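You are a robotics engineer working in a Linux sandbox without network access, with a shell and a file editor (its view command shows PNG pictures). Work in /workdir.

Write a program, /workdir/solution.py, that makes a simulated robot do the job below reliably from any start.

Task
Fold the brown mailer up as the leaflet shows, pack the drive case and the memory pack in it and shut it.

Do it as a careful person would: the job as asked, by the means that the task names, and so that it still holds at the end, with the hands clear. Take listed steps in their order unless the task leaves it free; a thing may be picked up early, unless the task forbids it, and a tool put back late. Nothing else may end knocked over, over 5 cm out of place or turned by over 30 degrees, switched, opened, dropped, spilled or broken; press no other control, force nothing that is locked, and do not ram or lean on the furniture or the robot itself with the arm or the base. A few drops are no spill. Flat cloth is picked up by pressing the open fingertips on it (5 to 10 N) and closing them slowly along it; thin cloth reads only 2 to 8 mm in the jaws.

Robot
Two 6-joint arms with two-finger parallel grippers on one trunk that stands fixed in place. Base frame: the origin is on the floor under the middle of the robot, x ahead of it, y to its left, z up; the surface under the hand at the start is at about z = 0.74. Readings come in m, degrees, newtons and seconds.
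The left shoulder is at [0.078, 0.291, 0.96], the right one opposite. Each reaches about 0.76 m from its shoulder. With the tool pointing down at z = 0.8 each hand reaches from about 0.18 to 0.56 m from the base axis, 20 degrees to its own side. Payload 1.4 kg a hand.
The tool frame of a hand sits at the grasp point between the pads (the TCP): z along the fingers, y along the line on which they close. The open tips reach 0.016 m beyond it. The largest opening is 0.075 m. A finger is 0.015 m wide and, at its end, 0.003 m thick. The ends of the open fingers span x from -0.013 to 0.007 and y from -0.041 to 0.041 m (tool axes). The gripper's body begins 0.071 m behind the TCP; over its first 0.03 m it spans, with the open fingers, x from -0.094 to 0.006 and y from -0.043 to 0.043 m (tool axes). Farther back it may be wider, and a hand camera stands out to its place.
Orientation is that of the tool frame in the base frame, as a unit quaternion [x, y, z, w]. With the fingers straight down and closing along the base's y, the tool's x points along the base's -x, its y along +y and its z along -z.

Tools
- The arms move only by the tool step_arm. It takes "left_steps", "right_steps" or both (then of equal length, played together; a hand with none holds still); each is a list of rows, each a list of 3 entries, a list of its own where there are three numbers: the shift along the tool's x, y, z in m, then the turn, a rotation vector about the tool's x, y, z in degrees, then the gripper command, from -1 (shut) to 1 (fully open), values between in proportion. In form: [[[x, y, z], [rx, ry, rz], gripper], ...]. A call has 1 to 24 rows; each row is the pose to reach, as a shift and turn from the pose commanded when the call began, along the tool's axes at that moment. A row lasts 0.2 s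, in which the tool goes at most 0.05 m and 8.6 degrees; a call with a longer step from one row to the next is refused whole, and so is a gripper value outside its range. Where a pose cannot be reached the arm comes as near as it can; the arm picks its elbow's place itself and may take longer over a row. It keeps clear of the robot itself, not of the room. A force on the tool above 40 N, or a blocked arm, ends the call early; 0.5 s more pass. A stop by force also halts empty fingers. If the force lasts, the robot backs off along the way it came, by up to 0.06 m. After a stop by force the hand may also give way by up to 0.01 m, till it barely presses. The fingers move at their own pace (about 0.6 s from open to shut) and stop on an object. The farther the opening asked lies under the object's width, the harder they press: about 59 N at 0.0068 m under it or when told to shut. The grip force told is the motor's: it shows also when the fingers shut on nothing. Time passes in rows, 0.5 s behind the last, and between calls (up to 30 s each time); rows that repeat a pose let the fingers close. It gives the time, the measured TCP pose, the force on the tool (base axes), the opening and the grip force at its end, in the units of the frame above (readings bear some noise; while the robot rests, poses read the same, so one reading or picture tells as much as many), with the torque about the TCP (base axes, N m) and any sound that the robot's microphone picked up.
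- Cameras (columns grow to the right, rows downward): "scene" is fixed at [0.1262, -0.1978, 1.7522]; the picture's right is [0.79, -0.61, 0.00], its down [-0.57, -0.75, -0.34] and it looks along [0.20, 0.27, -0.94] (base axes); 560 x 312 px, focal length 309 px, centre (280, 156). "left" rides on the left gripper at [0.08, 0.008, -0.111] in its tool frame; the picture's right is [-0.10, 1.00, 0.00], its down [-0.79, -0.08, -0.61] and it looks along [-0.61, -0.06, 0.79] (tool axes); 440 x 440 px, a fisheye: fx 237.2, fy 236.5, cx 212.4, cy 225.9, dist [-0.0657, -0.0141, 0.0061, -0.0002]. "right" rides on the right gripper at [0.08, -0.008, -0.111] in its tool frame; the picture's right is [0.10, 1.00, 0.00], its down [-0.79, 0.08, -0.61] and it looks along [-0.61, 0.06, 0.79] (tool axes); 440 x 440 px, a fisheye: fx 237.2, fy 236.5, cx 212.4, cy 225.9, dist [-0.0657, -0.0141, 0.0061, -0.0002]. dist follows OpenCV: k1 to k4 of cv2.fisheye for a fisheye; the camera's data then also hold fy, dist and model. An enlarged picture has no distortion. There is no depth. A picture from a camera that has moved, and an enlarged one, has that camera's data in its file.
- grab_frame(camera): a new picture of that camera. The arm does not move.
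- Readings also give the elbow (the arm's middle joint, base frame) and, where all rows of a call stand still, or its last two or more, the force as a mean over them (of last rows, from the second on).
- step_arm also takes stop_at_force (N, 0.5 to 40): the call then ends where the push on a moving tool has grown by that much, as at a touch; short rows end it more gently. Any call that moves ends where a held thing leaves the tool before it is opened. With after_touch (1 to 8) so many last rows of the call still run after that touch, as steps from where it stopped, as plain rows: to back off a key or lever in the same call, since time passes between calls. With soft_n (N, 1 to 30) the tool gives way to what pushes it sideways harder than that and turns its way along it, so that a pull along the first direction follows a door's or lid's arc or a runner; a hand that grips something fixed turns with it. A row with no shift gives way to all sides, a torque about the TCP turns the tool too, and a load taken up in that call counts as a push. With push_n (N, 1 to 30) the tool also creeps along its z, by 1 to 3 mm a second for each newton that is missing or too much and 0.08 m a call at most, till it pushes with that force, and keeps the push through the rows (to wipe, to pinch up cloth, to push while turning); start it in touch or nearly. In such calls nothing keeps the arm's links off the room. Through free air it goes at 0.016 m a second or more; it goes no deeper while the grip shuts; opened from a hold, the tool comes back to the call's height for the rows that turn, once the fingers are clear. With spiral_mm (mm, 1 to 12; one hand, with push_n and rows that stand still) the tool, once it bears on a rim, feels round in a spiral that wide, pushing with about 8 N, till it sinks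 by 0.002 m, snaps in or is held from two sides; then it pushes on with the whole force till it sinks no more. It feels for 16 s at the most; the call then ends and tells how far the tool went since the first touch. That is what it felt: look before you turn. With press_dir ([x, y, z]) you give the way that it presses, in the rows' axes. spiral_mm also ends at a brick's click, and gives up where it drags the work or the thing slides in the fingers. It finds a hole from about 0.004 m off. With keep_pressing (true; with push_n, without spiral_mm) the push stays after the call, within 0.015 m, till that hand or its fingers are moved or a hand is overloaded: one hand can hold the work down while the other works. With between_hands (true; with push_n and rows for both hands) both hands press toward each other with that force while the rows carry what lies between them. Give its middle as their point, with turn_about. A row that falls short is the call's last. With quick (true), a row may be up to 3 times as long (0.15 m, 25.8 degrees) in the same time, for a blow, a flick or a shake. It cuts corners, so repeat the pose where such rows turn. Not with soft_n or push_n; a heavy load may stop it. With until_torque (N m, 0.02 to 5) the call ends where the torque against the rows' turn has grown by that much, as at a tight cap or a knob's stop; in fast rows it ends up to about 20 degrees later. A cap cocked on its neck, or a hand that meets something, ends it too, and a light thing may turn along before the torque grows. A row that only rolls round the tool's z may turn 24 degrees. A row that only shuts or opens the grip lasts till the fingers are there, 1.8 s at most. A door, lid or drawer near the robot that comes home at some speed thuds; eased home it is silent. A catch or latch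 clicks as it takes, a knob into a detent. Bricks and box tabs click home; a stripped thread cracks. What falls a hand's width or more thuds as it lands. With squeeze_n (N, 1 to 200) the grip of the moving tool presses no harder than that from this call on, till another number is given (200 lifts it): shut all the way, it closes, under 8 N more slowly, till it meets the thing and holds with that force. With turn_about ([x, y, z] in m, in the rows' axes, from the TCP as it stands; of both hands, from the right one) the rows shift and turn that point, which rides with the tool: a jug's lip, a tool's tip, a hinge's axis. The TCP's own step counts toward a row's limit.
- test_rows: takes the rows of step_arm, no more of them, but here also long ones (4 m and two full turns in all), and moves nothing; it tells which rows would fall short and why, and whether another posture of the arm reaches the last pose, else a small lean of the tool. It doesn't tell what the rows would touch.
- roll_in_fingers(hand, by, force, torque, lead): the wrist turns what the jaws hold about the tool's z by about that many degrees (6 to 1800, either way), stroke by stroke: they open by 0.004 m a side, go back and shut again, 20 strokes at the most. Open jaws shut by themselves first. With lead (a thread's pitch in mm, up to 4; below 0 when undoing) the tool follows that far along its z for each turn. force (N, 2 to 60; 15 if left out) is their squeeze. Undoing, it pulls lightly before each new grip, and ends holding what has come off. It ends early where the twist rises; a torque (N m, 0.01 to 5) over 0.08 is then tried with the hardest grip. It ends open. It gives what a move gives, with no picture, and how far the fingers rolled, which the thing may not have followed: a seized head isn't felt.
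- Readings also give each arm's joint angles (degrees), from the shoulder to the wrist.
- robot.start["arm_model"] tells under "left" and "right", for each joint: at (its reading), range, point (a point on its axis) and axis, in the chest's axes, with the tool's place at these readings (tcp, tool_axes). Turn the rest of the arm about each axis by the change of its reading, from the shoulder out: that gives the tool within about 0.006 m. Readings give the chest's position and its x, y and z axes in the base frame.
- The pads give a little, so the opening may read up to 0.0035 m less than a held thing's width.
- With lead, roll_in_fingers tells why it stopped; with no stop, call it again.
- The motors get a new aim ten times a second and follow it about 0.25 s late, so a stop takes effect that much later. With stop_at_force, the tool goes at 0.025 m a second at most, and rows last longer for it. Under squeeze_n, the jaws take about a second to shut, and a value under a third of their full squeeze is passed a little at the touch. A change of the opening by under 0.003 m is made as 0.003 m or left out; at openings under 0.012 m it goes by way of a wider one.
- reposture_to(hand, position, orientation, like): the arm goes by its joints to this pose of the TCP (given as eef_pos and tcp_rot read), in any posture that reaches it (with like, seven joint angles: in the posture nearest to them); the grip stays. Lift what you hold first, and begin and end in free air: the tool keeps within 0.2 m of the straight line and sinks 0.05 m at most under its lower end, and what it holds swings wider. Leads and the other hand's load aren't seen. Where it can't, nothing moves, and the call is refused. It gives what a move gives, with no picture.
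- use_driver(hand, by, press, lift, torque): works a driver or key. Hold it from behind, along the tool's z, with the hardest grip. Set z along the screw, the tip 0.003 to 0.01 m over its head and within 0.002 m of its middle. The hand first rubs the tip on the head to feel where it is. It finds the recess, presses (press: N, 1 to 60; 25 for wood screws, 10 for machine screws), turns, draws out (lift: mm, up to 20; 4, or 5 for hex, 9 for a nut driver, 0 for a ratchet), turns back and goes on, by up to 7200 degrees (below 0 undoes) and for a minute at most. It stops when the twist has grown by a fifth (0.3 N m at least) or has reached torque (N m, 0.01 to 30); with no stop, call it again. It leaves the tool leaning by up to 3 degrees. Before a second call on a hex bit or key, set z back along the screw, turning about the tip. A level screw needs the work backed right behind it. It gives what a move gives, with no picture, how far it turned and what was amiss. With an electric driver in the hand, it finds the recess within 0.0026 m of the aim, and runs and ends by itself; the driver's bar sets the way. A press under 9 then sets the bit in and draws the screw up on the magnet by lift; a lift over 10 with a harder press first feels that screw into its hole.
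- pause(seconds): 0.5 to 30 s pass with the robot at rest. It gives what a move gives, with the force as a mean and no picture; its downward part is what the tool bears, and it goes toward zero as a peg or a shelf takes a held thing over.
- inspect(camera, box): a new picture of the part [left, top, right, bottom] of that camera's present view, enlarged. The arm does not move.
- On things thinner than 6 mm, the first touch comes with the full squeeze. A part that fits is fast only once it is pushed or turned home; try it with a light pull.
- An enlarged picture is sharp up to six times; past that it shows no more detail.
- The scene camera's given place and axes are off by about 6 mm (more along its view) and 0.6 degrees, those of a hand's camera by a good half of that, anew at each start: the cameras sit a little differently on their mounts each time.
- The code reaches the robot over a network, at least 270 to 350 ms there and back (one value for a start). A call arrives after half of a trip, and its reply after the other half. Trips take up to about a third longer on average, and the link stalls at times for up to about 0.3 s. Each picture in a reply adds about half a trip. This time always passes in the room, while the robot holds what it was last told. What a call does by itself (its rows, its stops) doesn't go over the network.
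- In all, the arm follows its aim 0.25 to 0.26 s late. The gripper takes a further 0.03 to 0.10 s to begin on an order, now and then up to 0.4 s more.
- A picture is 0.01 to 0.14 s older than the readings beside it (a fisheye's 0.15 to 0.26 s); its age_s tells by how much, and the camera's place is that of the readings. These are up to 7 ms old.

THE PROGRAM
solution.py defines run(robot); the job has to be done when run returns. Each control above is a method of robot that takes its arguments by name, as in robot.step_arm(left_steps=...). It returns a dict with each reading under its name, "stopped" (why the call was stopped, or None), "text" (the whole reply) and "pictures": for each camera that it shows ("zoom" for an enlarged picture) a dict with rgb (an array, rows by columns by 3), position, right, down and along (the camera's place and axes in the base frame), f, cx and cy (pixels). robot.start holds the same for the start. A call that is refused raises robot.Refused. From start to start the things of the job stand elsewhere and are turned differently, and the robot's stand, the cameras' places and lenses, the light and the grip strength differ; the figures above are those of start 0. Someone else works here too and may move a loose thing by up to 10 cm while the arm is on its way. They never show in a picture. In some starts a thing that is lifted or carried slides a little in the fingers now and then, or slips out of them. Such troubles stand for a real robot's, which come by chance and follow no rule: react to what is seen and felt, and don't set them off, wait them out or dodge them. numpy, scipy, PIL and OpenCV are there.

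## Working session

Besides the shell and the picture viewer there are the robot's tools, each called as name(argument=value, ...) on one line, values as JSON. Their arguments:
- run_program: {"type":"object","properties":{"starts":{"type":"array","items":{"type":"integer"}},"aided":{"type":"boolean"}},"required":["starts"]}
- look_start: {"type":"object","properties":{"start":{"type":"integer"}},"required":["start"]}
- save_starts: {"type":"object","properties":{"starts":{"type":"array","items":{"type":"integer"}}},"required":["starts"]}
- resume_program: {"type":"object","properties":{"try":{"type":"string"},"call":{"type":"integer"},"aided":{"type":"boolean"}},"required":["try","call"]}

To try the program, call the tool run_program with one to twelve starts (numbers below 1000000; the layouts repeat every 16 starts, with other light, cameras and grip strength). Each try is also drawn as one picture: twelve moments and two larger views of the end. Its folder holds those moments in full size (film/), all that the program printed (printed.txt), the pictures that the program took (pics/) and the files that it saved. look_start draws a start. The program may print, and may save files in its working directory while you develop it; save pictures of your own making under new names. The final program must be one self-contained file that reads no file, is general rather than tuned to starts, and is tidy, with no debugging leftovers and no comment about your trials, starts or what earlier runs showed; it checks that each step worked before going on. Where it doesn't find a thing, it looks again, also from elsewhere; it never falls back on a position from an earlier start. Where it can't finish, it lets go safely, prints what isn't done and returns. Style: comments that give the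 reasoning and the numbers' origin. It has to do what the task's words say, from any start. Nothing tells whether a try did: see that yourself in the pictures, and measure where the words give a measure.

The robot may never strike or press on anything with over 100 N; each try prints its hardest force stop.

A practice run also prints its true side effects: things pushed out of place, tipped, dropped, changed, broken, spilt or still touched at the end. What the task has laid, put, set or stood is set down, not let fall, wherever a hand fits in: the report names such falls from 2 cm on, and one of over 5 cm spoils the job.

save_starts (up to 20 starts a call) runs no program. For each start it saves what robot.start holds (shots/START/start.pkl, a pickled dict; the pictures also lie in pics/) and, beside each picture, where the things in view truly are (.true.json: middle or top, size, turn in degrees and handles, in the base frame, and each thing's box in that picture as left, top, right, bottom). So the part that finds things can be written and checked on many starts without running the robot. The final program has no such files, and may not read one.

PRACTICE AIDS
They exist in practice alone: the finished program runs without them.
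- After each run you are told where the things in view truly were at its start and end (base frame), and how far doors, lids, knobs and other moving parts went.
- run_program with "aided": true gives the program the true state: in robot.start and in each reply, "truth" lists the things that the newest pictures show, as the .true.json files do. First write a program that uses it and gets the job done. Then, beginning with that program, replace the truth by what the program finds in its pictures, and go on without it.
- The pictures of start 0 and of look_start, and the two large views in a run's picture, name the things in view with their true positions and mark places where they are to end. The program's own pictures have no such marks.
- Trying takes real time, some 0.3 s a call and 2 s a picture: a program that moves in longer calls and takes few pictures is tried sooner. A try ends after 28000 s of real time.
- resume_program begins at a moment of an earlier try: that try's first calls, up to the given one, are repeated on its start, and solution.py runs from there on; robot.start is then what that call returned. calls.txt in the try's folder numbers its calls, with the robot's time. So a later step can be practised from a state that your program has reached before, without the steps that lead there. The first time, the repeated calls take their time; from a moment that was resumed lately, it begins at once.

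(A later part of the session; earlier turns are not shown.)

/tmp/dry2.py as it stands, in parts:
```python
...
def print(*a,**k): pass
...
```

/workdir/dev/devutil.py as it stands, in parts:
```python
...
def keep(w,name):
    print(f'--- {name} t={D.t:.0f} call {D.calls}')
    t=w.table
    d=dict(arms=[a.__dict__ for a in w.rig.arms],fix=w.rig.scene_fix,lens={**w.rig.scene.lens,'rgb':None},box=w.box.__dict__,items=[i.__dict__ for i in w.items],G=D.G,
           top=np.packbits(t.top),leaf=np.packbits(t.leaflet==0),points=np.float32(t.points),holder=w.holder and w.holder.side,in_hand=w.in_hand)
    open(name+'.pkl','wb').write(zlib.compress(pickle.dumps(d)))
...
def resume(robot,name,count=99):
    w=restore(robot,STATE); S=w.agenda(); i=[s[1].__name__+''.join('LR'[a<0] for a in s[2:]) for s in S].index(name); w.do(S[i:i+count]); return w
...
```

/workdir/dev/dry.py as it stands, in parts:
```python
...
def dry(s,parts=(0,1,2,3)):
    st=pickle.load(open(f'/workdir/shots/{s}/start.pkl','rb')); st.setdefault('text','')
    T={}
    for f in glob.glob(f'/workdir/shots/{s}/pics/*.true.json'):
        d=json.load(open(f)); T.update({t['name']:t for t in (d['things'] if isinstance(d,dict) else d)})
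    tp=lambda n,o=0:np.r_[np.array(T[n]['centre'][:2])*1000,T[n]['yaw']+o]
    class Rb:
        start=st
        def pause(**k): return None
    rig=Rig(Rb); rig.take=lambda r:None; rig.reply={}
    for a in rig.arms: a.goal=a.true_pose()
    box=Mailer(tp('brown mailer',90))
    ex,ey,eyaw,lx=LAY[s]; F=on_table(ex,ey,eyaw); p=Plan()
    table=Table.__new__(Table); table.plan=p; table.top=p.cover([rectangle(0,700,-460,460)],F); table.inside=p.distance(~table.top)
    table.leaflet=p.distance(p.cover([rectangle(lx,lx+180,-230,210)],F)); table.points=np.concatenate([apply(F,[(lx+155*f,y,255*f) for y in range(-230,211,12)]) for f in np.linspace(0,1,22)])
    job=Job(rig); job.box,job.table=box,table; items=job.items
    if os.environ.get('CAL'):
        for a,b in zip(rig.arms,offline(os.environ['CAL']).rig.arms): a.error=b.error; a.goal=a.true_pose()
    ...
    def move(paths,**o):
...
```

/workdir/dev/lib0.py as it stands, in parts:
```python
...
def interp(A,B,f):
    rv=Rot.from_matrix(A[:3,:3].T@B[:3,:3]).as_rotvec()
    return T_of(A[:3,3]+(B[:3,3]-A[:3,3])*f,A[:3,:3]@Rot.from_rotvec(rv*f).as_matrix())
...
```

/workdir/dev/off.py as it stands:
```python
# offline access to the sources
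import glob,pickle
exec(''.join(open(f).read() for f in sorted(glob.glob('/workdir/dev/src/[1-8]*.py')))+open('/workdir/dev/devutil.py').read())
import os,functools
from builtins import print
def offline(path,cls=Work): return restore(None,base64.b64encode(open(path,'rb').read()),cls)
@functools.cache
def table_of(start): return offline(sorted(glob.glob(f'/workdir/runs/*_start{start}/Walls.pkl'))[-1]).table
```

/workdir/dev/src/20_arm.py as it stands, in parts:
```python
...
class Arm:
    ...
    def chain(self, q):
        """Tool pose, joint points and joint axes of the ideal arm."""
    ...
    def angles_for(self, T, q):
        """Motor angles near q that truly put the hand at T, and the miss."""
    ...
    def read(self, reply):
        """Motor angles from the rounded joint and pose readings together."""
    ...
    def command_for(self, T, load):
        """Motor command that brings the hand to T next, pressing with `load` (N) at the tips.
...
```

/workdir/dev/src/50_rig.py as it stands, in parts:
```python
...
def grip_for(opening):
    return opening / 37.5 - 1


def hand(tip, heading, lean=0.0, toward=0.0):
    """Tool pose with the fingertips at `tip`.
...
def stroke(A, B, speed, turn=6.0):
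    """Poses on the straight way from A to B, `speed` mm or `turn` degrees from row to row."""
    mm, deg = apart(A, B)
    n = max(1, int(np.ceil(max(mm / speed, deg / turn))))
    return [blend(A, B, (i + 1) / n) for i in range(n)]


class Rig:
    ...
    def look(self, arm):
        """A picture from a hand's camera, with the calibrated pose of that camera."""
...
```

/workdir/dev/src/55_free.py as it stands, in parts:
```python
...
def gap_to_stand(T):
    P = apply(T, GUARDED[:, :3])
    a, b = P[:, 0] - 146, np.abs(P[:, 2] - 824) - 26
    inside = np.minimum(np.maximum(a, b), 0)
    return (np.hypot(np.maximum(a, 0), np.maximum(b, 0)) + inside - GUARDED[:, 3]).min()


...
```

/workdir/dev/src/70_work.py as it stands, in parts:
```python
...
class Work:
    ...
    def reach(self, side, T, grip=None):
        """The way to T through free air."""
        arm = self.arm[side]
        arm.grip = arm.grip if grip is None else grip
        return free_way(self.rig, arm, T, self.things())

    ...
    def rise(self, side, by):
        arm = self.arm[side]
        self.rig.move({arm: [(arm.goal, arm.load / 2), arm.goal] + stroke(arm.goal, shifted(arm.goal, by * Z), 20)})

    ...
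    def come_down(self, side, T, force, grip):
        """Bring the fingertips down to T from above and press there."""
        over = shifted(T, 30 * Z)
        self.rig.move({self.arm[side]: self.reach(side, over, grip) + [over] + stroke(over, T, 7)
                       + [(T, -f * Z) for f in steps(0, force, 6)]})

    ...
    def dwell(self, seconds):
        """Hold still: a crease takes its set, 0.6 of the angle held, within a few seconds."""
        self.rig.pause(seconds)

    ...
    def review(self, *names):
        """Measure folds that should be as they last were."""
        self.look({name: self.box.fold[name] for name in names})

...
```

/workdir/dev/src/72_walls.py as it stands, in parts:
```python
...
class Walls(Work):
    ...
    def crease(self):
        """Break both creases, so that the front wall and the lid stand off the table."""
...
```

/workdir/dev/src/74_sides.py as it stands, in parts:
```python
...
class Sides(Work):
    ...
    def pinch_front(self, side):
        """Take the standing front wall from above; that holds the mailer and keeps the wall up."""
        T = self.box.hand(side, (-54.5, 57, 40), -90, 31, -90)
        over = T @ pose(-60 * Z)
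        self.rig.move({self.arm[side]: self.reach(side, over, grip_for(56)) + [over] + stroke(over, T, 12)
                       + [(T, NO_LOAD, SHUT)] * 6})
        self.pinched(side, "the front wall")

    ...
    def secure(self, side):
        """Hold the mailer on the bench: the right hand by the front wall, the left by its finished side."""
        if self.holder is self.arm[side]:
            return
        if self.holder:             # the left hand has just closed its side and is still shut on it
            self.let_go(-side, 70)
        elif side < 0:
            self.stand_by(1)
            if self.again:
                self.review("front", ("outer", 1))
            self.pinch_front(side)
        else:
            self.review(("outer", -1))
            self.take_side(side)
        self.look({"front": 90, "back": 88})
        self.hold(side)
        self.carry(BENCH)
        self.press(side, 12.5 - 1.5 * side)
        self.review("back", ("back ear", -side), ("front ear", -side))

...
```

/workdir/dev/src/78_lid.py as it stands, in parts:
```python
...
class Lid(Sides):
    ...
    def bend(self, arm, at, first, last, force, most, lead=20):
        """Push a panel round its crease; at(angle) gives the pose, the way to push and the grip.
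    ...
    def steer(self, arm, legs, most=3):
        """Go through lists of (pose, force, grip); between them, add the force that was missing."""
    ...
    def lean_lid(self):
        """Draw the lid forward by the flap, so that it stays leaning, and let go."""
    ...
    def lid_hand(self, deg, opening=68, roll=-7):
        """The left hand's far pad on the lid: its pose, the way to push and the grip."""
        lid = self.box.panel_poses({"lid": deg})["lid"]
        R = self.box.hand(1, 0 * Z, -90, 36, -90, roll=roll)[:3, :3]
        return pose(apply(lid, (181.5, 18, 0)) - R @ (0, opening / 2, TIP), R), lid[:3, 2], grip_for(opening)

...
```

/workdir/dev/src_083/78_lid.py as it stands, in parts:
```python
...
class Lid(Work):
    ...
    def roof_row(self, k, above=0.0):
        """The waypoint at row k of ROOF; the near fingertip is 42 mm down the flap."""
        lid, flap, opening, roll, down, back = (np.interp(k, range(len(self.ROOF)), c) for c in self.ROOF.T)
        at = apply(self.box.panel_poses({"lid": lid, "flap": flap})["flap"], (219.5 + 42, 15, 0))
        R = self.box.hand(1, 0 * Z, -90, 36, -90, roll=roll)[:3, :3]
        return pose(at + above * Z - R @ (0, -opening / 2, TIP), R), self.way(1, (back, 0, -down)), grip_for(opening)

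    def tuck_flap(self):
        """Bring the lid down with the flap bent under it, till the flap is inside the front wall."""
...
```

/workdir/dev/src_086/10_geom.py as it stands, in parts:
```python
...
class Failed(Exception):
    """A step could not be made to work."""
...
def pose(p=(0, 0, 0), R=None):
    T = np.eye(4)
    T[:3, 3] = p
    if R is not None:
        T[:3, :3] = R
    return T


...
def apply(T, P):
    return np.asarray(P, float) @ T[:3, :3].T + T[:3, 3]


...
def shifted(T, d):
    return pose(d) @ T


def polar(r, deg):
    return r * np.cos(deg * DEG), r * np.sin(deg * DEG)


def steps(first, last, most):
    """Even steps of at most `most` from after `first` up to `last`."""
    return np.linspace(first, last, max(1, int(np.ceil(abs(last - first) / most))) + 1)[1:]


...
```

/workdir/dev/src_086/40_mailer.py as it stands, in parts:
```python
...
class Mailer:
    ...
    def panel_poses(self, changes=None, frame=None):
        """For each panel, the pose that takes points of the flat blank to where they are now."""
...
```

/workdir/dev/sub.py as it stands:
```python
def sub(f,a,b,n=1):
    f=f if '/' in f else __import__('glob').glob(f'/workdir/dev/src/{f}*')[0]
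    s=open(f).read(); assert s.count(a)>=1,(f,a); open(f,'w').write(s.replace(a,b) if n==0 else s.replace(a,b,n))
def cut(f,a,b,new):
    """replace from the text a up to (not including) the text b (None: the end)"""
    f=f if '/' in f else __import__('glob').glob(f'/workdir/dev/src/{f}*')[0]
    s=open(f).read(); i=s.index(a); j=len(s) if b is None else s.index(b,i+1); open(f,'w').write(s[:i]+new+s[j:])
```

```bash
cd /workdir && cat > /tmp/e.py <<'E'
exec(open('/workdir/dev/sub.py').read())
sub('74','''        """Take the standing front wall from above; that holds the mailer and keeps the wall up."""
        T = self.box.hand(side, (-54.5, 57, 40), -90, 31, -90)
''','''        """Take the standing front wall from above; that holds the mailer and keeps the wall up.

        It is held 3 degrees short of upright: 1 degree past it, the side's inner wall lands on its edge.
        """
        T = self.box.hand(side, (-56.6, 57, 40), -90, 31, -90, roll=3)
''')
sub('74','self.look({"front": 90, "back": 88})','self.look({"front": 88, "back": 88})')
E
python3 /tmp/e.py; cat dev/src/78_lid.py; sed -n '/--- shut/,$p' runs/093_start103/out.txt | cut -c1-200; cat dev/x4.py
```

```text
# ------------------------------------------------------------------ the lid

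class Lid(Sides):
    """Leaflet, steps 6 and 7.

    The lid has no catch: it stays shut because the flap springs against the front wall. So the
    flap is never folded by more than it takes to get it in, and the wings just to a right angle.
    """
    UPRIGHT = Mailer((0, 0, 0)).panel_poses({"back": 90}, np.eye(4))["lid"]
    HELD = 45       # the folded flap's angle while a hand holds the mailer by it: clear of the wings
    # The way in, with the fingertips astride lid and flap: their angles, the opening, the hand's
    # roll, and the force downward and toward the lid that the two creases then take.
    ROOF = np.array([(16, 52, 64, 0, 0, 0), (19, 68, 64, -4, 1.4, 0), (23, 90, 62, -8, 2.5, 0.8),
                     (25, 108, 58, -10, 3.2, 1.5), (27, 117, 51, -10, 3.5, 1.3), (34, 117, 48.5, 0, 3.2, 0),
                     (45, 117, 47, 13, 3, 0), (56, 117, 47, 20, 3, 0), (66, 115, 48, 26, 2.5, 0)])

    def on_lid(self, T):
        """Carry a pose given for the upright lid along to where the lid leans."""
        return self.box.panel_poses()["lid"] @ inv(self.box.frame @ self.UPRIGHT) @ T

    def pinch_lid(self, side):
        """Take the upright lid by one wing, with the fingertips reaching past the wing's crease."""
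        T = self.on_lid(self.box.hand(side, (54, 66, 108), -90, 77, -90))
        before = shifted(T, self.way(side, (0, 85, 20)))
        self.rig.move({self.arm[side]: self.reach(side, before, grip_for(44)) + stroke(before, T, 15)
                       + [(T, NO_LOAD, SHUT)] * 6})
        self.pinched(side, "the lid")

    def bend(self, arm, at, first, last, force, most, lead=20):
        """Push a panel round its crease; at(angle) gives the pose, the way to push and the grip.

        The arm is as soft as the card, so the command stays just ahead of the angle that the
        hand has truly reached, and the force grows as long as the hand trails.
        """
        reached = aim = first
        for _ in range(int(abs(last - first) / lead) + 12):
            goal = min(last, max(aim, reached + lead))
            self.push(arm, [(T, force * way, grip) for T, way, grip in map(at, steps(aim, goal, 8))])
            aim = goal
            tips, way = [apply(at(a)[0], TIP * Z) for a in (aim, aim - 10)], at(aim - 5)[1]
            lag = (tips[0] - apply(arm.loaded_pose(), TIP * Z)) @ way
            reached = aim - 10 * lag / ((tips[0] - tips[1]) @ way)
            if (aim == last and reached > last - 4) or (force >= most and (aim == last or aim - reached > lead)):
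                break
            force = np.clip(force + min(0.25 * lag, 1.2), 1, most)
        note(self, arm, f'bent {aim:.0f} {reached:.0f} F{force:.1f}')  # dbg

    def steer(self, arm, legs, most=3):
        """Go through lists of (pose, force, grip); between them, add the force that was missing."""
        extra = np.zeros(3)
        for leg in legs:
            self.rig.move({arm: [(T, force + extra, grip) for T, force, grip in leg]})
            lag = apply(arm.goal, TIP * Z) - apply(arm.loaded_pose(), TIP * Z)
            extra = np.clip(extra + 0.2 * lag, -most, most)
            note(self, arm, f'{lag}')  # dbg

    def flap_hand(self, side, lid, flap):
        """A hand on the faces of the flap; the right one leans more, so that both fit there."""
        upright = Mailer(self.box.place).panel_poses({"back": 90})["flap"]
        T = self.box.hand(side, (54, 25, 182), -90, 50 - 5 * side, -90)
        return self.box.panel_poses({"lid": lid, "flap": flap})["flap"] @ inv(upright) @ T

    def pinch_flap(self, side, flap):
        T = self.flap_hand(side, 0, flap)
        before = T @ pose(-70 * Z)
        self.rig.move({self.arm[side]: self.reach(side, before, grip_for(50)) + [before] + stroke(before, T, 15)
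                       + [(T, NO_LOAD, SHUT)] * 6})
        self.pinched(side, "the flap")

    def square_up(self):
        """The lid takes all the reach that the arms have, so the mailer must stand right on the bench."""
        mm, deg = apart(self.box.frame, on_table(*BENCH))
        if mm > 12 or deg > 3:
            over, T = (self.side_hand(1, 106, z, 32, 0) for z in (88, 34))      # stays above the items
            self.rig.move({self.rig.left: self.reach(1, over, grip_for(32)) + [over] + stroke(over, T, 10)
                           + [(T, NO_LOAD, SHUT)] * 5})
            self.hold(1)
            self.carry(BENCH)
            self.let_go(1, 60)
            self.stand_by(1)
            self.look()

    def fold_flap(self, top=110):
        """One hand holds the lid and the other rolls the flap over.

        The wrist rolls by about 85 degrees at most, so for the rest both hands tip the lid back.
        """
        rig, left, right = self.rig, self.rig.left, self.rig.right
        if self.again:
            self.review("lid", "flap")
        self.square_up()
        self.go(-1, self.box.hand(-1, (0, 200, 150), -60, 40, -90))
        self.pinch_lid(1)
        self.look({"lid": 0})
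        self.hold(1)
        now, upright = min(self.box.fold["flap"], self.HELD), left.goal
        self.pinch_flap(-1, now)

        def roll(angles):
            tips = [self.tipped(55 * X, 0, -np.interp(a, (60, top), (0, 27))) for a in angles]
            rig.move({left: [(T @ upright, -2 * Z) for T in tips],
                      right: [T @ self.flap_hand(-1, 0, a) for T, a in zip(tips, angles)]})

        roll([*steps(now, 60, 7), *steps(60, top, 4)])
        self.dwell(4)
        note(self, right, 'dwelt'); note(self, left, truth_of(rig.reply).get('brown mailer', {}).get('tilt'))  # dbg
        roll(steps(top, self.HELD, 4))
        self.box.fold["flap"] = self.HELD
        self.pinched(-1, "the flap")
        self.hand_over(-1)

    def hand_over(self, side):
        """This hand, which has the flap, holds the mailer from now on."""
        if self.holder:
            self.let_go(-side, 90)
        self.look({"lid": 0, "flap": self.HELD})
        self.hold(side)
        self.press(side, 7)

    def take_flap(self, side):
        if self.holder is not self.arm[side]:
            if not self.holder:
                self.look({"lid": 0, "flap": 60})
            self.pinch_flap(side, self.HELD)
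            self.hand_over(side)

    def straddle(self, side, ahead, past, opening):
        """An open hand astride a wing; its near pad ends `ahead` of the lid, `past` the wing's crease."""
        return self.on_lid(self.box.hand(side, (54 - ahead, 82 - past, 106), -90, np.interp(past, (-20, 35), (62, 80)),
                                         -90, (0, -opening / 2, TIP)))

    def wing_hand(self, side, deg, final, clear=0.0):
        """Pose, way to push and grip; from 125 degrees on, the hand goes straight in, 1 mm a degree."""
        arc = min(deg, 125)
        (out, ahead), (back, behind) = polar(41, arc), polar(1, arc - 90)
        off = clear + np.interp(deg, (0, 90, 125), (6, 3, 1.4))
        past, ahead = deg - arc - out - off * back, ahead + off * behind
        ahead = np.interp(deg, (125, 150), (ahead, final - 1.4))
        opening = np.interp(deg, (100, 125, 150), (56, 42, final))
        T = self.straddle(side, ahead, past, opening)
        way = self.straddle(side, ahead - behind * (deg < 125), past + back, opening) - T
        return T, unit(way[:3, 3]), grip_for(opening)

    def fold_wing(self, side):
        """Fold a wing till it and the lid fit between jaws 31 mm apart; it springs back to 88 degrees."""
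        arm, wing, final = self.arm[side], ("wing", side), 31
        self.take_flap(-side)
        first, _, grip = self.wing_hand(side, 0, final, 16)
        before = first @ pose(-25 * Z)
        self.rig.move({arm: self.reach(side, before, grip) + stroke(before, first, 15)
                       + [first, self.wing_hand(side, 0, final, 6)[0]]})
        self.bend(arm, lambda a: self.wing_hand(side, a, final), 0, 150, 3, 8)
        self.push(arm, [(arm.goal, NO_LOAD, arm.grip)] * 2)
        self.dwell(6)
        note(self, arm, f'dwelt {arm.opening}')  # dbg
        self.push(arm, [(self.straddle(side, *row), NO_LOAD, grip_for(row[2])) for row in (
            (final, 48, final + 2), (45, 48, 52), *((60, past, 70) for past in (46, 40, 20, 0, -25, -50)))])
        self.look({"lid": 0, "flap": self.HELD, wing: 87})
        require(self.box.fold[wing] > 70, "a wing did not stay folded")

    def hold_ridge(self, side, force):
        """Press on a side wall's outer edge, which finds its way between the slightly open tips."""
        rig, arm = self.rig, self.arm[side]
        T = self.box.hand(side, (20, 95, 58.5), 0, 45, -90, (0, 4, TIP))
        before = T @ pose(-30 * Z)
        rig.move({arm: self.reach(side, before, grip_for(8)) + stroke(before, T @ pose(-10 * Z), 7)})
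        rig.settle(arm)
        rig.move({arm: stroke(arm.goal, T, 4) + [(T, self.way(side, (0, -1.5, -f))) for f in steps(0, force, 3)]})

    def lean_lid(self):
        """Draw the lid forward by the flap, so that it stays leaning, and let go."""
        left = self.rig.left

        def lean(a, force):
            P = self.box.panel_poses({"lid": a})["lid"]
            along = min(7, force / np.tan(max(a, 1) * DEG))     # with this the load is downward only
            return self.flap_hand(1, a, np.interp(a, (20, 38), (46, 35))), force * P[:3, 2] - along * P[:3, 0], SHUT

        stops = (0, 12, 22, 30, 38, 38)
        self.steer(left, [[lean(a, min(2.4, 0.5 + a / 6)) for a in steps(p, q, 3)] for p, q in zip(stops, stops[1:])])
        self.dwell(6)
        T = lean(22, 0)[0]
        self.rig.move({left: [lean(a, (a - 22) / 8) for a in steps(38, 22, 3)]
                       + [(T, NO_LOAD, grip_for(g)) for g in (12, 24, 36, 36)] + stroke(T, T @ pose(-55 * Z), 15)})

    def roof_row(self, k, above=0.0):
        """The waypoint at row k of ROOF; the near fingertip is 42 mm down the flap."""
        lid, flap, opening, roll, down, back = (np.interp(k, range(len(self.ROOF)), c) for c in self.ROOF.T)
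        # A lid that has been down before rests lower, and so the way begins lower. But past 58
        # degrees the flap would not swing over the front wall, and the push takes it 8 degrees on.
        lower = max(min(lid + self.box.fold["lid"] - 23, 50, self.box.fold["lid"] + 4) - lid, 0) if self.again else 0
        at = apply(self.box.panel_poses({"lid": lid + lower, "flap": flap})["flap"], (219.5 + 42, 15, 0))
        R = self.box.hand(1, 0 * Z, -90, 36, -90, roll=roll + lower)[:3, :3]
        return (pose(at + above * Z - R @ (0, -opening / 2, TIP), R),
                self.way(1, rot(-Y, 1.5 * lower) @ (back, 0, -down)), grip_for(opening))

    def tuck_flap(self):
        """Bring the lid down with the flap bent under it, till the flap is well inside the front wall."""
        rig, left = self.rig, self.rig.left
        first = self.roof_row(0, 30)
        rig.move({left: self.reach(1, first[0], first[2]) + [first] + [self.roof_row(0, h) for h in steps(30, 0, 7)]})
        self.steer(left, [[self.roof_row(k) for k in steps(row, row + 1, 0.25)] for row in range(len(self.ROOF) - 1)])
        while left.loaded_pose()[2, 3] > left.goal[2, 3] + 0.5 and left.load[2] > -11:
            rig.move({left: [(left.goal, left.load - 0.8 * Z)]})
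            note(self, left, 'on')  # dbg

    def lid_hand(self, deg, opening=68, roll=-7):
        """The left hand's far pad on the lid: its pose, the way to push and the grip."""
        lid = self.box.panel_poses({"lid": deg})["lid"]
        R = self.box.hand(1, 0 * Z, -90, 36, -90, roll=roll)[:3, :3]
        return pose(apply(lid, (181.5, 18, 0)) - R @ (0, opening / 2, TIP), R), lid[:3, 2], grip_for(opening)

    def release_flap(self):
        """Take the near finger off the flap while the far one keeps the lid down."""
        rig, left = self.rig, self.rig.left
        rows = [self.lid_hand(70 - roll / 10, 48, roll) for roll in steps(26, 0, 6)]
        rows += [self.lid_hand(71, g, (48 - g) / 3) for g in steps(48, 68, 4)]
        force = 0.8 * left.load[2] * Z      # holding the lid takes less than it took to get it there
        for i in range(0, len(rows), 2):  # dbg
            rig.move({left: [(T, force, grip) for T, _, grip in rows[i:i + 2]]}); note(self, left, f'roll {force[2]:.1f}')  # dbg
        rows = rows[-1:]  # dbg
        rig.move({left: [(T, force, grip) for T, _, grip in rows]})
        self.box.fold["lid"] = 71

    def press_lid(self):
        rig, left = self.rig, self.rig.left
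        self.bend(left, self.lid_hand, self.box.fold["lid"], 92, -left.load[2], 10, 10)
        rig.move({left: [(left.goal, -8 * Z)]})
        self.dwell(8)
        note(self, left, 'dwelt')  # dbg
        rig.move({left: [(left.goal, -3 * Z), left.goal] + stroke(left.goal, shifted(left.goal, 70 * Z), 8)})
        self.box.fold.update(lid=90, flap=90)

    def shut(self):
        box = self.box
        if self.again:
            self.look({"lid": 0.7 * box.fold["lid"], "flap": 70})
        if box.fold["lid"] < 14:
            self.take_flap(1)
            self.holder = None
        self.hold_ridge(-1, 18)
        if box.fold["lid"] < 14:
            self.lean_lid()
            box.fold.update(lid=20, flap=54)
        self.review("lid")
        require(box.fold["lid"] > 14, "the lid did not stay leaning")
        if box.fold["lid"] < 63:
            self.tuck_flap()
            self.look({"lid": 69, "flap": 115})
            require(box.fold["lid"] > 62 and box.fold["lid"] + box.fold["flap"] > 167, "the flap did not go in")
            self.release_flap()
        else:       # a free lid springs back to 55 degrees or less, so the flap is in already
            T, _, grip = self.lid_hand(box.fold["lid"])
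            self.come_down(1, T, 3, grip)
        self.press_lid()
        self.rise(-1, 40)
        for side in self.arm:
            self.stand_by(side)
        self.dwell(5)
        self.review("lid", "flap")
        require(box.fold["lid"] > 84, "the lid does not stay shut")


--- shut t=841 call 432
   [-0.9  0.8 -0.7] [ 24.6  24.2 174.1] [-0.  0.  8.] back=91 lid=9
   [-0.3  1.5 -1.5] [  5.4  23.5 168. ] [ 0. -2.  7.] lid=19
   [-1.1 -0.  -0.1] [ -7.3  25.  159.8] [-0. -1.  6.] lid=27 flap=41
   [-0.1  0.  -0.7] [-20.9  25.  151.8] [ 2. -3.  5.] lid=36 flap=35
   [1.3 0.8 0.8] [-22.3  24.2 150.3] [-0. -2.  4.] 
L35 Job.review+2 [421.8  -3.4   1.3] err [-1.3  0.7  0.6] lid:23(+4) q 0.86 | lid=19 flap=49
   bent 88 86 F2.9 [-7.5 18.7 69.8] [-0.  2.  4.] lid=86
Trouble in shutting the lid: sabotage B.
  TROUBLE at ['shut'] call 453
L36 Job.shut+3 [420.9  -1.6   1. ] err [-1.3 -0.2  0.4] lid:55 flap:45 q 0.81 | 
L37 Job.review+2 [421.7  -0.2   1.2] err [-0.5  1.2  0.7] lid:55(+4) q 0.82 | lid=51
   [ 2.5 -1.   5.5] [-34.8  16.  123. ] [-2.  0.  1.] lid=54 flap=65
   [-3.4  2.3 -2.8] [-18.9  12.7 113.9] [-4.  2.  1.] lid=60 flap=84
   [9.1 2.2 4.8] [-21.9  13.   96.3] [-6.  1.  1.] lid=68
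   [-7.  -6.7  0.2] [-2.6 21.6 96.8] [-5.  2.  2.] 
   [-1.9 -4.   2.7] [-9.2 18.9 95.2] [ 2. -0.  0.] lid=71 flap=69
   [3.  3.  3.1] [-15.2  12.   95.4] [ 3. -1. -1.] lid=69
   [1.5 3.  2. ] [-16.5  12.   87.7] [1. 0. 2.] lid=73
   [ 0.4  2.7 -2.5] [-19.3  12.3  78.4] [-1.  0.  2.] lid=78
   on [-19.4  13.   77.2] [-0.  0.  2.] 
   on [-21.1  13.9  73.8] [-1.  1.  2.] 
L38 Job.shut+15 [441.4   2.2 -10.2] err [-0.9  1.   0.3] lid:82(+2) flap:65(-3) q 0.83 | 
Trouble in shutting the lid: the flap did not go in.
  TROUBLE at ['shut'] call 484
L39 Job.shut+3 [444.4   8.8 -13.5] err [-1.5 -0.6  0.2] lid:56 flap:58 q 0.85 | 
L40 Job.review+2 [445.9  11.8 -13.4] err [-0.6  1.5  0.2] lid:56(+3) q 0.9 | lid=53 flap=62
   [ 2.5 -1.4  5.2] [-35.2  15.7 123.3] [-2. -0.  0.] flap=65
   [-1.3  2.  -1.3] [-20.5  13.3 112.4] [-5.  0.  1.] lid=59 flap=86
   [ 3.1 -3.3  3.4] [-16.4  17.5  97.7] [-3.  1.  1.] lid=66
   [-4.9 -1.7 -1.7] [-5.3 17.8 98.7] [-6.  2.  1.] 
   [-1.  -2.2  7.5] [-10.8  17.4  90.4] [ 1. -0.  1.] lid=72 flap=72
   [1.9 0.8 3.2] [-13.8  13.8  95.3] [1. 0. 1.] lid=70 flap=70
   [3.7 1.7 2.2] [-18.1  12.5  87.5] [ 0.  0. -1.] lid=73
   [ 0.4  2.1 -2.2] [-18.8  12.8  78.1] [1. 1. 2.] lid=80
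   on [-19.7  13.   77.3] [1. 1. 1.] 
   on [-19.9  13.   76.9] [0. 0. 1.] 
   on [-20.2  13.   75.8] [1. 0. 1.] 
L41 Job.shut+15 [465.4  12.6 -23.5] err [-0.6  1.6  0.2] lid:82(+2) flap:67(-2) q 0.87 | 
Trouble in shutting the lid: the flap did not go in.
  TROUBLE at ['shut'] call 514
L42 Job.shut+3 [465.4  12.3 -23.8] err [-1.2 -0.2  0.5] lid:55 flap:50(-11) q 0.87 | flap=62
L43 Job.review+2 [465.7  14.6 -23.9] err [-1.   2.1  0.4] lid:55(+3) q 0.84 | lid=53
   [2.7 1.2 4. ] [-34.4  12.8 124.6] [-5. -0.  1.] 
   [-0.9  1.8 -1.3] [-20.7  13.8 112.4] [-4. -1.  2.] lid=59 flap=84
   [ 3.2 -4.7  3.5] [-17.5  18.   97.6] [-5.  0.  1.] lid=67
   [-5.5 -0.3 -2.3] [-4.8 17.5 99.3] [-5.  1.  1.] 
   [ 1.  -1.5 10.1] [-12.8  16.   87.8] [2. 0. 0.] lid=73 flap=70
   [-0.7 -0.3  3.9] [-11.6  15.5  94.6] [3. 1. 0.] lid=70
   [2.7 1.1 3.9] [-17.   12.8  85.8] [ 2. -1.  0.] lid=74
   [1.6 1.3 1.3] [-19.8  13.2  74.5] [0. 1. 1.] lid=80
L44 Job.shut+15 [485.1  11.7 -34.1] err [-0.3  1.1  0.1] lid:82(+1) flap:67(-2) q 0.87 | 
Trouble in shutting the lid: the flap did not go in.
  TROUBLE at ['shut'] call 543
Not done: shutting the lid.
tuck_really,press_really=Lid.tuck_flap,Lid.press_lid
def mode(w):
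    t={t['name']:t for t in w.rig.robot.start['truth']}['brown mailer']['centre']
    return {k:v for k,v in MODES.items()}.get(min(LAYOUTS,key=lambda k:np.hypot(*np.subtract(t[:2],LAYOUTS[k]))))
def tuck(w):
    if w.again or mode(w)!='B': return tuck_really(w)
    w.come_down(1,w.lid_hand(25,0,-15)[0],1,SHUT); w.bend(w.rig.left,lambda a:w.lid_hand(a,0,-15),25,88,3,9,15); w.dwell(8); w.rise(1,90); w.box.fold['lid']=80
    raise Failed('sabotage B')
def press(w):
    if w.again or mode(w)!='A': return press_really(w)
    raise Failed('sabotage A')
Lid.tuck_flap,Lid.press_lid=tuck,press
MODES={7:'B',14:'A'}
LAYOUTS= {0: [0.354, 0.054], 1: [0.447, -0.158], 2: [0.499, -0.13], 3: [0.383, -0.011], 4: [0.452, -0.068], 5: [0.444, -0.136], 6: [0.401, -0.096], 7: [0.348, -0.015], 8: [0.458, -0.07], 9: [0.341, -0.098], 10: [0.337, 0.064], 11: [0.366, -0.089], 12: [0.459, -0.015], 13: [0.335, 0.01], 14: [0.34, -0.059], 15: [0.358, -0.137]}
```

```bash
cd /workdir && export OMP_NUM_THREADS=1 && cat > /tmp/a.py <<'E'
exec(open('/workdir/dev/off.py').read())
ws=[offline(f) for f in sorted(glob.glob('/workdir/runs/0[89][39]*/crease.pkl'))[-8:]]
for R in (50,58,65):
  for lean in (45,60,72):
    out=[]
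    for w in ws:
        w.box.place=np.array([420.,0,0]); w.box.fold['back']=90; L=w.rig.left
        def under(lid):
            end = apply(w.box.panel_poses({"lid": lid, "flap": 45}, np.eye(4))["flap"], (274, 35, 0))
            roll = min(lid + 45, R)
            u, z = polar(36, roll - 90)
            return w.box.hand(1, end + (u, 0, z), -90, lean, -90, (0, -25, TIP), roll)
        q=L.home; r=[]
        for a in (-10,10,30,45,55,65):
            q,m=L.angles_for(under(a),q); r.append((m,np.minimum(q-L.low,L.high-q).min()/DEG,gap_to_stand(L.chain(q)[0])))
        r=np.array(r); out.append((r[:,0].max(),r[:,1].min(),r[:,2].min()))
    out=np.array(out); print(R,lean,'miss',out[:,0].max().round(1),'margin',out[:,1].round(),'stand',out[:,2].min().round(),np.degrees(q).round())
E
python3 /tmp/a.py
```

```text
50 45 miss 0.0 margin [19. 21. 21. 21. 21. 21. 18. 19.] stand 78.0 [ 41.  21. 156. -63.  79. -61.]
50 60 miss 0.0 margin [10. 16. 14. 13. 16. 16.  8. 10.] stand 88.0 [ 31.  30. 157. -78.  56. -63.]
50 72 miss 0.7 margin [1. 6. 4. 3. 6. 6. 1. 1.] stand 98.0 [ 24.  38. 154. -87.  39. -63.]
58 45 miss 0.0 margin [11. 17. 15. 14. 17. 17. 10. 11.] stand 62.0 [ 43.  27. 159. -77.  84. -65.]
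58 60 miss 0.9 margin [1. 5. 3. 2. 5. 5. 1. 1.] stand 80.0 [ 32.  33. 159. -87.  59. -68.]
58 72 miss 2.2 margin [1. 1. 1. 1. 1. 1. 1. 1.] stand 95.0 [ 24.  37. 155. -87.  40. -70.]
65 45 miss 0.7 margin [1. 5. 3. 2. 4. 5. 1. 1.] stand 51.0 [ 45.  32. 160. -87.  87. -69.]
65 60 miss 3.0 margin [1. 1. 1. 1. 1. 1. 1. 1.] stand 77.0 [ 33.  33. 160. -87.  61. -73.]
65 72 miss 3.6 margin [1. 1. 1. 1. 1. 1. 1. 1.] stand 93.0 [ 25.  37. 156. -87.  40. -77.]
```

```bash
cd /workdir && export OMP_NUM_THREADS=1 && cat > /tmp/e.py <<'E'
exec(open('/workdir/dev/sub.py').read())
cut('78','        # A lid that has been down before','    def tuck_flap','''        at = apply(self.box.panel_poses({"lid": lid, "flap": flap})["flap"], (219.5 + 42, 15, 0))
        R = self.box.hand(1, 0 * Z, -90, 36, -90, roll=roll)[:3, :3]
        return pose(at + above * Z - R @ (0, -opening / 2, TIP), R), self.way(1, (back, 0, -down)), grip_for(opening)

''')
sub('78','''    def roof_row(''','''    def raise_lid(self):
        """After a miss the lid rests too low for the flap to swing in: the lower pad lifts it by the flap."""
        rig, left = self.rig, self.rig.left

        def under(lid, force=0.0):
            end = apply(self.box.panel_poses({"lid": lid, "flap": self.HELD}, np.eye(4))["flap"], (274, 30, 0))
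            roll = min(lid + self.HELD, 55)
            R = rot(-Y, roll)
            return (self.box.hand(1, end - 36 * R[:, 2], -90, 45, -90, (0, -25, TIP), roll),
                    self.way(1, force * R[:, 0]), grip_for(50))

        first = under(66)[0]
        before = shifted(first, self.way(1, (-25, 70, 20)))
        rig.move({left: self.reach(1, before, grip_for(50)) + stroke(before, first, 10)})
        stops = (66, 40, 20, 5, -6, -6)
        self.steer(left, [[under(a, 2 * (a < 50)) for a in steps(p, q, 4)] for p, q in zip(stops, stops[1:])])
        self.dwell(5)
        T = under(30)[0]
        rig.move({left: [under(a) for a in steps(-6, 30, 4)] + stroke(T, T @ pose(-55 * Z), 15)})

    def roof_row(''')
sub('78','''        if box.fold["lid"] < 14:
            self.lean_lid()
            box.fold.update(lid=20, flap=54)
        self.review("lid")
''','''        if box.fold["lid"] < 14 or 32 < box.fold["lid"] < 63:
            (self.lean_lid if box.fold["lid"] < 14 else self.raise_lid)()
            box.fold.update(lid=20, flap=54)
        self.review("lid")
''')
E
python3 /tmp/e.py; grep "^---" runs/093_start103/out.txt | tail -7; cat dev/build.sh; cat dev/x2.py
cat > dev/x5.py <<'E'
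tuck_really=Lid.tuck_flap
def tuck(w):
    if w.again: return tuck_really(w)
    R=Lid.ROOF; Lid.ROOF=R[:7]
    rig, left = w.rig, w.rig.left
    first = w.roof_row(0, 30)
    rig.move({left: w.reach(1, first[0], first[2]) + [first] + [w.roof_row(0, h) for h in steps(30, 0, 7)]})
    w.steer(left, [[w.roof_row(k) for k in steps(row, row + 1, 0.25)] for row in range(6)])
    Lid.ROOF=R
    rig.move({left:[w.roof_row(k) for k in steps(6,0,.5)]}); w.rise(1,60); w.box.fold.update(lid=28,flap=70)
    w.come_down(1,w.lid_hand(28,0,-15)[0],1,SHUT); w.bend(w.rig.left,lambda a:w.lid_hand(a,0,-15),28,86,3,9,15); w.dwell(8); w.rise(1,90); w.box.fold['lid']=80
    raise Failed('sabotage B')
Lid.tuck_flap=tuck
raise_really=Lid.raise_lid
def rl(w): keep(w,'raise%d'%w.again); raise_really(w)
Lid.raise_lid=rl
def run_really(robot): resume(robot,'fold_flap')
E
dev/build.sh dev/x5.py runs/093_start103/pack_memory.pkl; python3 dev/dry.py 15 14 7 4
```

```text
--- press_home t=560 call 281
--- pack_memory t=612 call 306
--- pack_drive t=683 call 346
--- fold_flap t=736 call 381
--- fold_wingL t=772 call 395
--- fold_wingR t=797 call 410
--- shut t=841 call 432
#!/bin/bash
# build.sh experiment.py [state.pkl]
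cd /workdir
cat dev/src/[1-8]*.py dev/devutil.py > solution.py
if [ -n "$2" ]; then echo "STATE='$(base64 -w0 $2)'" >> solution.py; fi
cat $1 >> solution.py
python3 -m py_compile solution.py
def run_really(robot): resume(robot,'shut')Traceback (most recent call last):
  File "/workdir/dev/dry.py", line 57, in <module>
    for s in sys.argv[1:]: dry(int(s))
                           ~~~^^^^^^^^
  File "/workdir/dev/dry.py", line 45, in dry
    f(*a)
    ~^^^^
  File "<string>", line 1661, in crease
  File "<string>", line 1559, in crease_front
  File "<string>", line 1368, in dwell
  File "<string>", line 949, in pause
KeyError: 'stopped'
```

```bash
cd /workdir && export OMP_NUM_THREADS=1 && sed -i "s/rig.reply={}/rig.reply={'stopped':None}/" dev/dry.py && (for s in 0 1 2 3 4 5 6 7 8 9 10 11 12 13 14 15; do echo $s; done | xargs -P 8 -n 1 python3 dev/dry.py) 2>&1 | sort -n | cut -c1-260; CAL=runs/093_start111/crease.pkl python3 dev/dry.py 15
```

```text
0 375 mem->[ 320. -284.  250.] {'press/l/stand': -1, 'fold_wing/r/miss': -1}
1 380 dri->[524. 340. -10.] {'fold_wing/r/miss': -1}
2 380 mem->[ 512. -368.  190.] dri->[536. 328. 170.] {'fold_wing/r/miss': -1}
3 370 dri->[404. 364. 170.] {'press/l/stand': -2, 'get_under_side/l/item': -1, 'fold_wing/r/miss': -1}
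4 380 mem->[ 524. -368.  190.] dri->[392. 364. 170.] {'fold_wing/r/miss': -1}
5 425 dri->[548. 340. 170.] {'fold_wing/r/miss': -1}
6 380 dri->[572. 232. 110.] {'fold_wing/r/miss': -1}
7 345 mem->[ 320. -296.  250.] dri->[308. 292. -10.] {'press/l/stand': -6, 'fold_wing/r/miss': -1}
8 430 dri->[548. 340. -10.] {'fold_wing/r/miss': -1}
9 340 mem->[ 332. -464.   70.] dri->[296. 292. -70.] {'press/l/stand': -6, 'fold_wing/r/miss': -1}
10 340 mem->[ 308. -284.   70.] {'press/l/stand': -6, 'fold_wing/r/miss': -1}
11 380 dri->[452. 364. -10.] {'get_under_side/r/item': -1, 'fold_wing/r/miss': -1}
12 390 mem->[ 488. -356.   10.] dri->[572. 244. 110.] {'get_under_side/r/item': -2, 'fold_wing/r/miss': -1}
13 345 mem->[ 320. -308.   70.] {'press/l/stand': -6, 'fold_wing/r/miss': -1}
14 335 mem->[ 332. -380.   70.] {'press/l/stand': -6, 'fold_wing/r/miss': -1}
15 335 {'press/l/stand': -6, 'fold_wing/r/miss': -1}
15 335 mem->[ 296. -356.  250.] {'fold_wing/r/miss': 0}
```

```bash
cd /workdir && export OMP_NUM_THREADS=1 && cat > /tmp/a.py <<'E'
exec(open('/workdir/dev/off.py').read())
ws=[]
for f in sorted(glob.glob('/workdir/runs/0[89][3569]*/crease.pkl')):
    try: ws.append(offline(f))
    except Exception: pass
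print(len(ws))
E=np.array([w.rig.left.error[:12] for w in ws]); print(E[:,:3].std(0),E[:,3:].std(0)/DEG)
for x in (325,335,345,370,380):
  for (h,l,t) in ((-88,28,-55),(-88,28,-70),(-100,28,-60),(-75,28,-60),(-88,20,-55)):
    out=[]
    for w in ws:
        w.box.place=np.array([x-6.,0,np.interp(x,(325,378),(-38,-15))+3]); L=w.rig.left; L.aim=L.home.copy()
        q,m=L.command_for(w.box.hand(1,(-76,62,THICK),h,l,t),-19*Z)
        out.append((gap_to_stand(L.chain(q)[0]),np.minimum(q-L.low,L.high-q).min()/DEG))
    out=np.array(out); print(x,(h,l,t),np.percentile(out[:,0],[0,10,50]).round(),out[:,1].min().round())
E
python3 /tmp/a.py
```

```text
30
[5.8 2.  2.4] [0.1 0.2 0.  0.4 0.2 0.3 2.2 1.5 2. ]
325 (-88, 28, -55) [-6. -1.  6.] 27.0
325 (-88, 28, -70) [15. 16. 27.] 27.0
325 (-100, 28, -60) [-7. -3.  5.] 18.0
325 (-75, 28, -60) [11. 13. 23.] 32.0
325 (-88, 20, -55) [-0.  1. 11.] 33.0
335 (-88, 28, -55) [-5. -1.  7.] 27.0
335 (-88, 28, -70) [15. 16. 27.] 33.0
335 (-100, 28, -60) [-7. -3.  4.] 24.0
335 (-75, 28, -60) [12. 13. 24.] 32.0
335 (-88, 20, -55) [ 2.  3. 13.] 33.0
345 (-88, 28, -55) [-4.  0.  8.] 27.0
345 (-88, 28, -70) [15. 17. 27.] 34.0
345 (-100, 28, -60) [-7. -2.  5.] 27.0
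345 (-75, 28, -60) [13. 14. 24.] 31.0
345 (-88, 20, -55) [ 5.  6. 16.] 34.0
370 (-88, 28, -55) [ 2.  3. 13.] 28.0
370 (-88, 28, -70) [18. 20. 29.] 34.0
370 (-100, 28, -60) [-2. -1.  9.] 28.0
370 (-75, 28, -60) [17. 18. 29.] 32.0
370 (-88, 20, -55) [14. 14. 24.] 36.0
380 (-88, 28, -55) [ 7.  8. 18.] 30.0
380 (-88, 28, -70) [22. 23. 33.] 34.0
380 (-100, 28, -60) [ 2.  3. 13.] 29.0
380 (-75, 28, -60) [21. 22. 32.] 33.0
380 (-88, 20, -55) [19. 20. 29.] 38.0
```

resume_program(try="093_start103", call=306, aided=true)

```text
start 103: the program ran to its end; ended at 972 s after 180 calls; force stops 0; side effects: none; picture: runs/095_start103/film.png
truly, at the start (base frame, m): brown mailer middle [0.348, -0.015, 0.741], turned -97.0 degrees; drive case middle [0.354, 0.273, 0.748], turned 0.0 degrees; brown mailer inside top [0.352, -0.016, 0.743], turned -97.0 degrees; memory pack middle [0.382, -0.293, 0.748], turned -162.0 degrees; brown mailer left inner wall middle [0.373, 0.174, 0.741], turned to 0.0 degrees (shut 90.0, open 0.0); brown mailer left wall top middle [0.369, 0.142, 0.741], turned to 0.0 degrees (shut 90.0, open 0.0); brown mailer right wall top middle [0.328, -0.172, 0.741], turned to 0.0 degrees (shut 90.0, open 0.0); brown mailer right outer wall middle [0.332, -0.138, 0.741], turned to -0.0 degrees (shut 90.0, open 0.0); brown mailer right inner wall middle [0.323, -0.205, 0.741], turned to 0.0 degrees (shut 90.0, open 0.0); brown mailer right back ear middle [0.416, -0.139, 0.741], turned to 0.0 degrees (shut 90.0, open 0.0); brown mailer left outer wall middle [0.364, 0.108, 0.741], turned to -0.0 degrees (shut 90.0, open 0.0); brown mailer left front ear middle [0.28, 0.109, 0.741], turned to -0.0 degrees (shut 90.0, open 0.0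); brown mailer right front ear middle [0.251, -0.117, 0.741], turned to -0.0 degrees (shut 90.0, open 0.0); brown mailer left back ear middle [0.445, 0.087, 0.741], turned to 0.0 degrees (shut 90.0, open 0.0); brown mailer right lid wing middle [0.501, -0.14, 0.741], turned to 0.0 degrees (shut 90.0, open 0.0); brown mailer back wall middle [0.432, -0.026, 0.741], turned to -0.0 degrees (shut 90.0, open 0.0)
truly, at the end (base frame, m): drive case middle [0.308, 0.295, 0.748], turned -10.0 degrees; memory pack middle [0.338, -0.318, 0.748], turned -170.0 degrees; brown mailer right wall top middle [0.455, -0.104, 0.802], turned to 92.0 degrees (shut 90.0, open 0.0); brown mailer right outer wall middle [0.455, -0.108, 0.772], turned to 89.6 degrees (shut 90.0, open 0.0); brown mailer right inner wall middle [0.456, -0.101, 0.772], turned to 87.4 degrees (shut 90.0, open 0.0); brown mailer right lid wing middle [0.457, -0.097, 0.778], turned to 89.0 degrees (shut 90.0, open 0.0); brown mailer left wall top middle [0.478, 0.075, 0.802], turned to 91.0 degrees (shut 90.0, open 0.0); brown mailer left outer wall middle [0.478, 0.078, 0.772], turned to 89.6 degrees (shut 90.0, open 0.0); brown mailer left inner wall middle [0.477, 0.071, 0.772], turned to 88.3 degrees (shut 90.0, open 0.0); brown mailer left lid wing middle [0.478, 0.067, 0.778], turned to 89.0 degrees (shut 90.0, open 0.0); brown mailer lid middle [0.467, -0.015, 0.8], turned to 91.2 degrees (shut 90.0, open 0.0); brown mailer tuck flap middle [0.415, -0.008, 0.771], turned to 88.3 degrees (shut 90.0, open 0.0); brown mailer front wall middle [0.412, -0.008, 0.772], turned to 89.2 degrees (shut 90.0, open 0.0); brown mailer back wall middle [0.519, -0.022, 0.772], turned to 91.2 degrees (shut 90.0, open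 0.0); mailer leaflet middle [0.733, 0.055, 0.873], turned -85.0 degrees
truly, parts that move: brown mailer left inner wall turns from 90 (shut) to 0 (open) degrees: 0 at the start, 0 to 110.4 on the way, 88.3 at the end; brown mailer left wall top turns from 90 (shut) to 0 (open) degrees: 0 at the start, 0 to 98.1 on the way, 91 at the end; brown mailer right wall top turns from 90 (shut) to 0 (open) degrees: 0 at the start, 0 to 99.8 on the way, 92 at the end; brown mailer right outer wall turns from 90 (shut) to 0 (open) degrees: -0 at the start, -0 to 90.5 on the way, 89.6 at the end; brown mailer right inner wall turns from 90 (shut) to 0 (open) degrees: 0 at the start, 0 to 110.4 on the way, 87.4 at the end; brown mailer right back ear turns from 90 (shut) to 0 (open) degrees: 0 at the start, -24.9 to 144.9 on the way, 89.5 at the end; brown mailer left outer wall turns from 90 (shut) to 0 (open) degrees: -0 at the start, -0.1 to 90.4 on the way, 89.6 at the end; brown mailer left front ear turns from 90 (shut) to 0 (open) degrees: -0 at the start, -25.3 to 143.7 on the way, 89.5 at the end
Trouble in shutting the lid: sabotage B.
Trouble in shutting the lid: the lid did not stay leaning.
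Trouble in shutting the lid: the fingers missed the flap.
Trouble in shutting the lid: the lid does not stay shut.
Not done: shutting the lid.
```

```bash
cd /workdir && sed -n '/--- shut/,$p' runs/095_start103/out.txt | cut -c1-200
```

```text
--- shut t=719 call 51
   [-3.7  0.9 -2.5] [ 27.5  24.1 175.9] [ 1. -1.  9.] lid=8
   [-0.5  0.1 -2. ] [  5.6  24.9 168.5] [0. 1. 7.] lid=19
   [-1.   0.  -1.9] [ -7.5  24.9 161.6] [ 1. -1.  5.] lid=26 flap=42
   [ 0.6  0.2 -2.3] [-21.6  24.8 153.4] [-1.  0.  7.] lid=35 flap=36
   [ 1.2  0.7 -1.6] [-22.2  24.3 152.7] [-2.  0.  6.] 
L6 Job.review+2 [420.4   1.8   1. ] err [-0.8  1.2  0.4] lid:22(+4) q 0.86 | lid=19 flap=49
   [2.6 0.6 3.9] [ 11.5  14.5 160.5] [ 1. -1.  2.] lid=23 flap=65
   [ 1.7 -0.3  0.3] [  6.5  15.3 140.8] [-3.  1.  2.] lid=26 flap=88
   [ 2.2  0.1 -0.9] [  7.8  15.  127.2] [-4.  0.  4.] lid=28 flap=107
   [ 0.5  0.5 -1.1] [  8.4  14.6 120.8] [-2. -1.  4.] lid=31 flap=119
   [-2.3 -0.2  2.2] [  3.4  15.1 112.8] [ 0. -1.  3.] flap=124
   [-7.5 -0.2 -1.7] [ -1.3  15.  106. ] [ 3. -0.  2.] lid=36 flap=128
   bent 86 88 F1.0 [-46.3  21.7  75.1] [-3.  1.  4.] lid=83 flap=68 wingL=89
Trouble in shutting the lid: sabotage B.
  TROUBLE at ['shut'] call 80
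L7 Job.shut+3 [424.8   6.6  -1.5] err [-0.8 -0.3  0.4] lid:53 flap:64 q 0.82 | 
--- raise1 t=814 call 94
   [ -4.4   4.4 -13.9] [-15.2  25.7 165.3] [-0. -1. -2.] lid=27 wingL=86
   [ 6.4 -5.8 18.3] [ 11.4  35.6 168.5] [-2.  1.  1.] lid=20
   [ -5.5   2.6 -10. ] [ 58.3  27.5 209.8] [-2.  1. -0.] lid=-1 flap=44
   [0.1 0.1 5. ] [ 78.8  29.9 192.8] [-3.  2. -1.] lid=-6 flap=50
   [-1.9  1.3  0.7] [ 80.8  28.8 197.1] [-1. -0. -1.] flap=47
L8 Job.review+2 [432.2   7.8  -5.4] err [-0.1  0.6  0.1] lid:10(+1) q 0.89 | lid=9 flap=58
Trouble in shutting the lid: the lid did not stay leaning.
  TROUBLE at ['shut'] call 105
L9 Job.shut+3 [431.9   8.9  -5.4] err [-0.4 -0.6  0.1] lid:10 flap:9 q 0.86 | 
L10 Job.take_flap+3 [431.9   9.   -5.4] err [-0.3 -0.5  0.1] lid:10 flap:9 q 0.87 | 
Trouble in shutting the lid: the fingers missed the flap.
  TROUBLE at ['shut', 'take_flap', 'pinch_flap', 'pinched'] call 118
L11 Job.shut+3 [459.7 -19.   -7.5] err [ 0.  -0.2  0.1] lid:19 flap:46 q 0.82 | 
L12 Job.review+2 [459.6 -17.9  -7.6] err [-0.1  1.   0.2] lid:19(+2) q 0.85 | lid=18 flap=73
   [ 1.9 -1.9  4.5] [ 12.   16.6 159.9] [-1.  0.  1.] lid=20
   [ 0.2 -1.8  4.3] [  7.8  16.8 136.8] [-6.  1. -0.] lid=23 flap=96
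   [-1.1  1.7 -0.9] [ 11.3  13.4 127.2] [-4.  1.  1.] flap=111
   [-0.1  3.2  3.6] [  9.5  11.9 116.1] [ 3. -2.  2.] lid=32 flap=118
   [2.9 1.9 1.4] [ -1.5  12.7 113.5] [ 2. -1.  1.] lid=37 flap=116
   [2.2 0.6 0.8] [-10.9  14.2 103.5] [-1.  0.  2.] lid=44
   [-1.5  0.4 -4. ] [-13.4  14.8  93.7] [0. 0. 2.] lid=52 flap=122
   [-4.7  0.7 -6.9] [-14.1  14.9  82.8] [0. 1. 2.] lid=59 flap=126 wingL=88
   on [-13.8  15.6  82. ] [-0.  0.  2.] 
   on [-13.6  14.9  82.4] [ 0. -1.  2.] 
   on [-13.5  14.8  82.4] [ 0. -0.  3.] 
   on [-13.9  14.7  82. ] [ 1. -2.  2.] 
   on [-13.   15.8  82.3] [1. 0. 4.] 
   on [-13.6  15.4  81.6] [ 2. -2.  3.] 
   on [-15.5  16.3  78.3] [ 1. -2.  3.] lid=63 flap=124
   on [-16.5  16.5  76.3] [ 2. -2.  2.] lid=65
L13 Job.shut+15 [459.3 -16.5  -7.1] err [-0.4  2.4  0.6] lid:68(+3) flap:122(-2) q 0.8 | 
   roll -5.6 [-24.9  16.5  79.1] [-0.  1.  4.] lid=69 flap=110
   roll -5.6 [-27.3  17.2  79.5] [-0.  0.  3.] lid=73 flap=103
   roll -5.6 [-29.7  17.5  77.7] [-1. -0.  2.] lid=77 flap=101
   roll -5.6 [-32.9  18.8  77.4] [-2.  0.  2.] 
   roll -5.6 [-35.   19.7  78.8] [-1. -0.  2.] 
   bent 92 91 F4.6 [-33.   18.   67.4] [3. 1. 5.] lid=91 flap=88
   dwelt [-33.6  17.   68.6] [-0.  1. 12.] 
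L14 Job.review+2 [458.4 -19.   -7.6] err [-0.9 -0.6 -0. ] lid:84 flap:79 q 0.81 | 
Trouble in shutting the lid: the lid does not stay shut.
  TROUBLE at ['shut'] call 174
Not done: shutting the lid.
```

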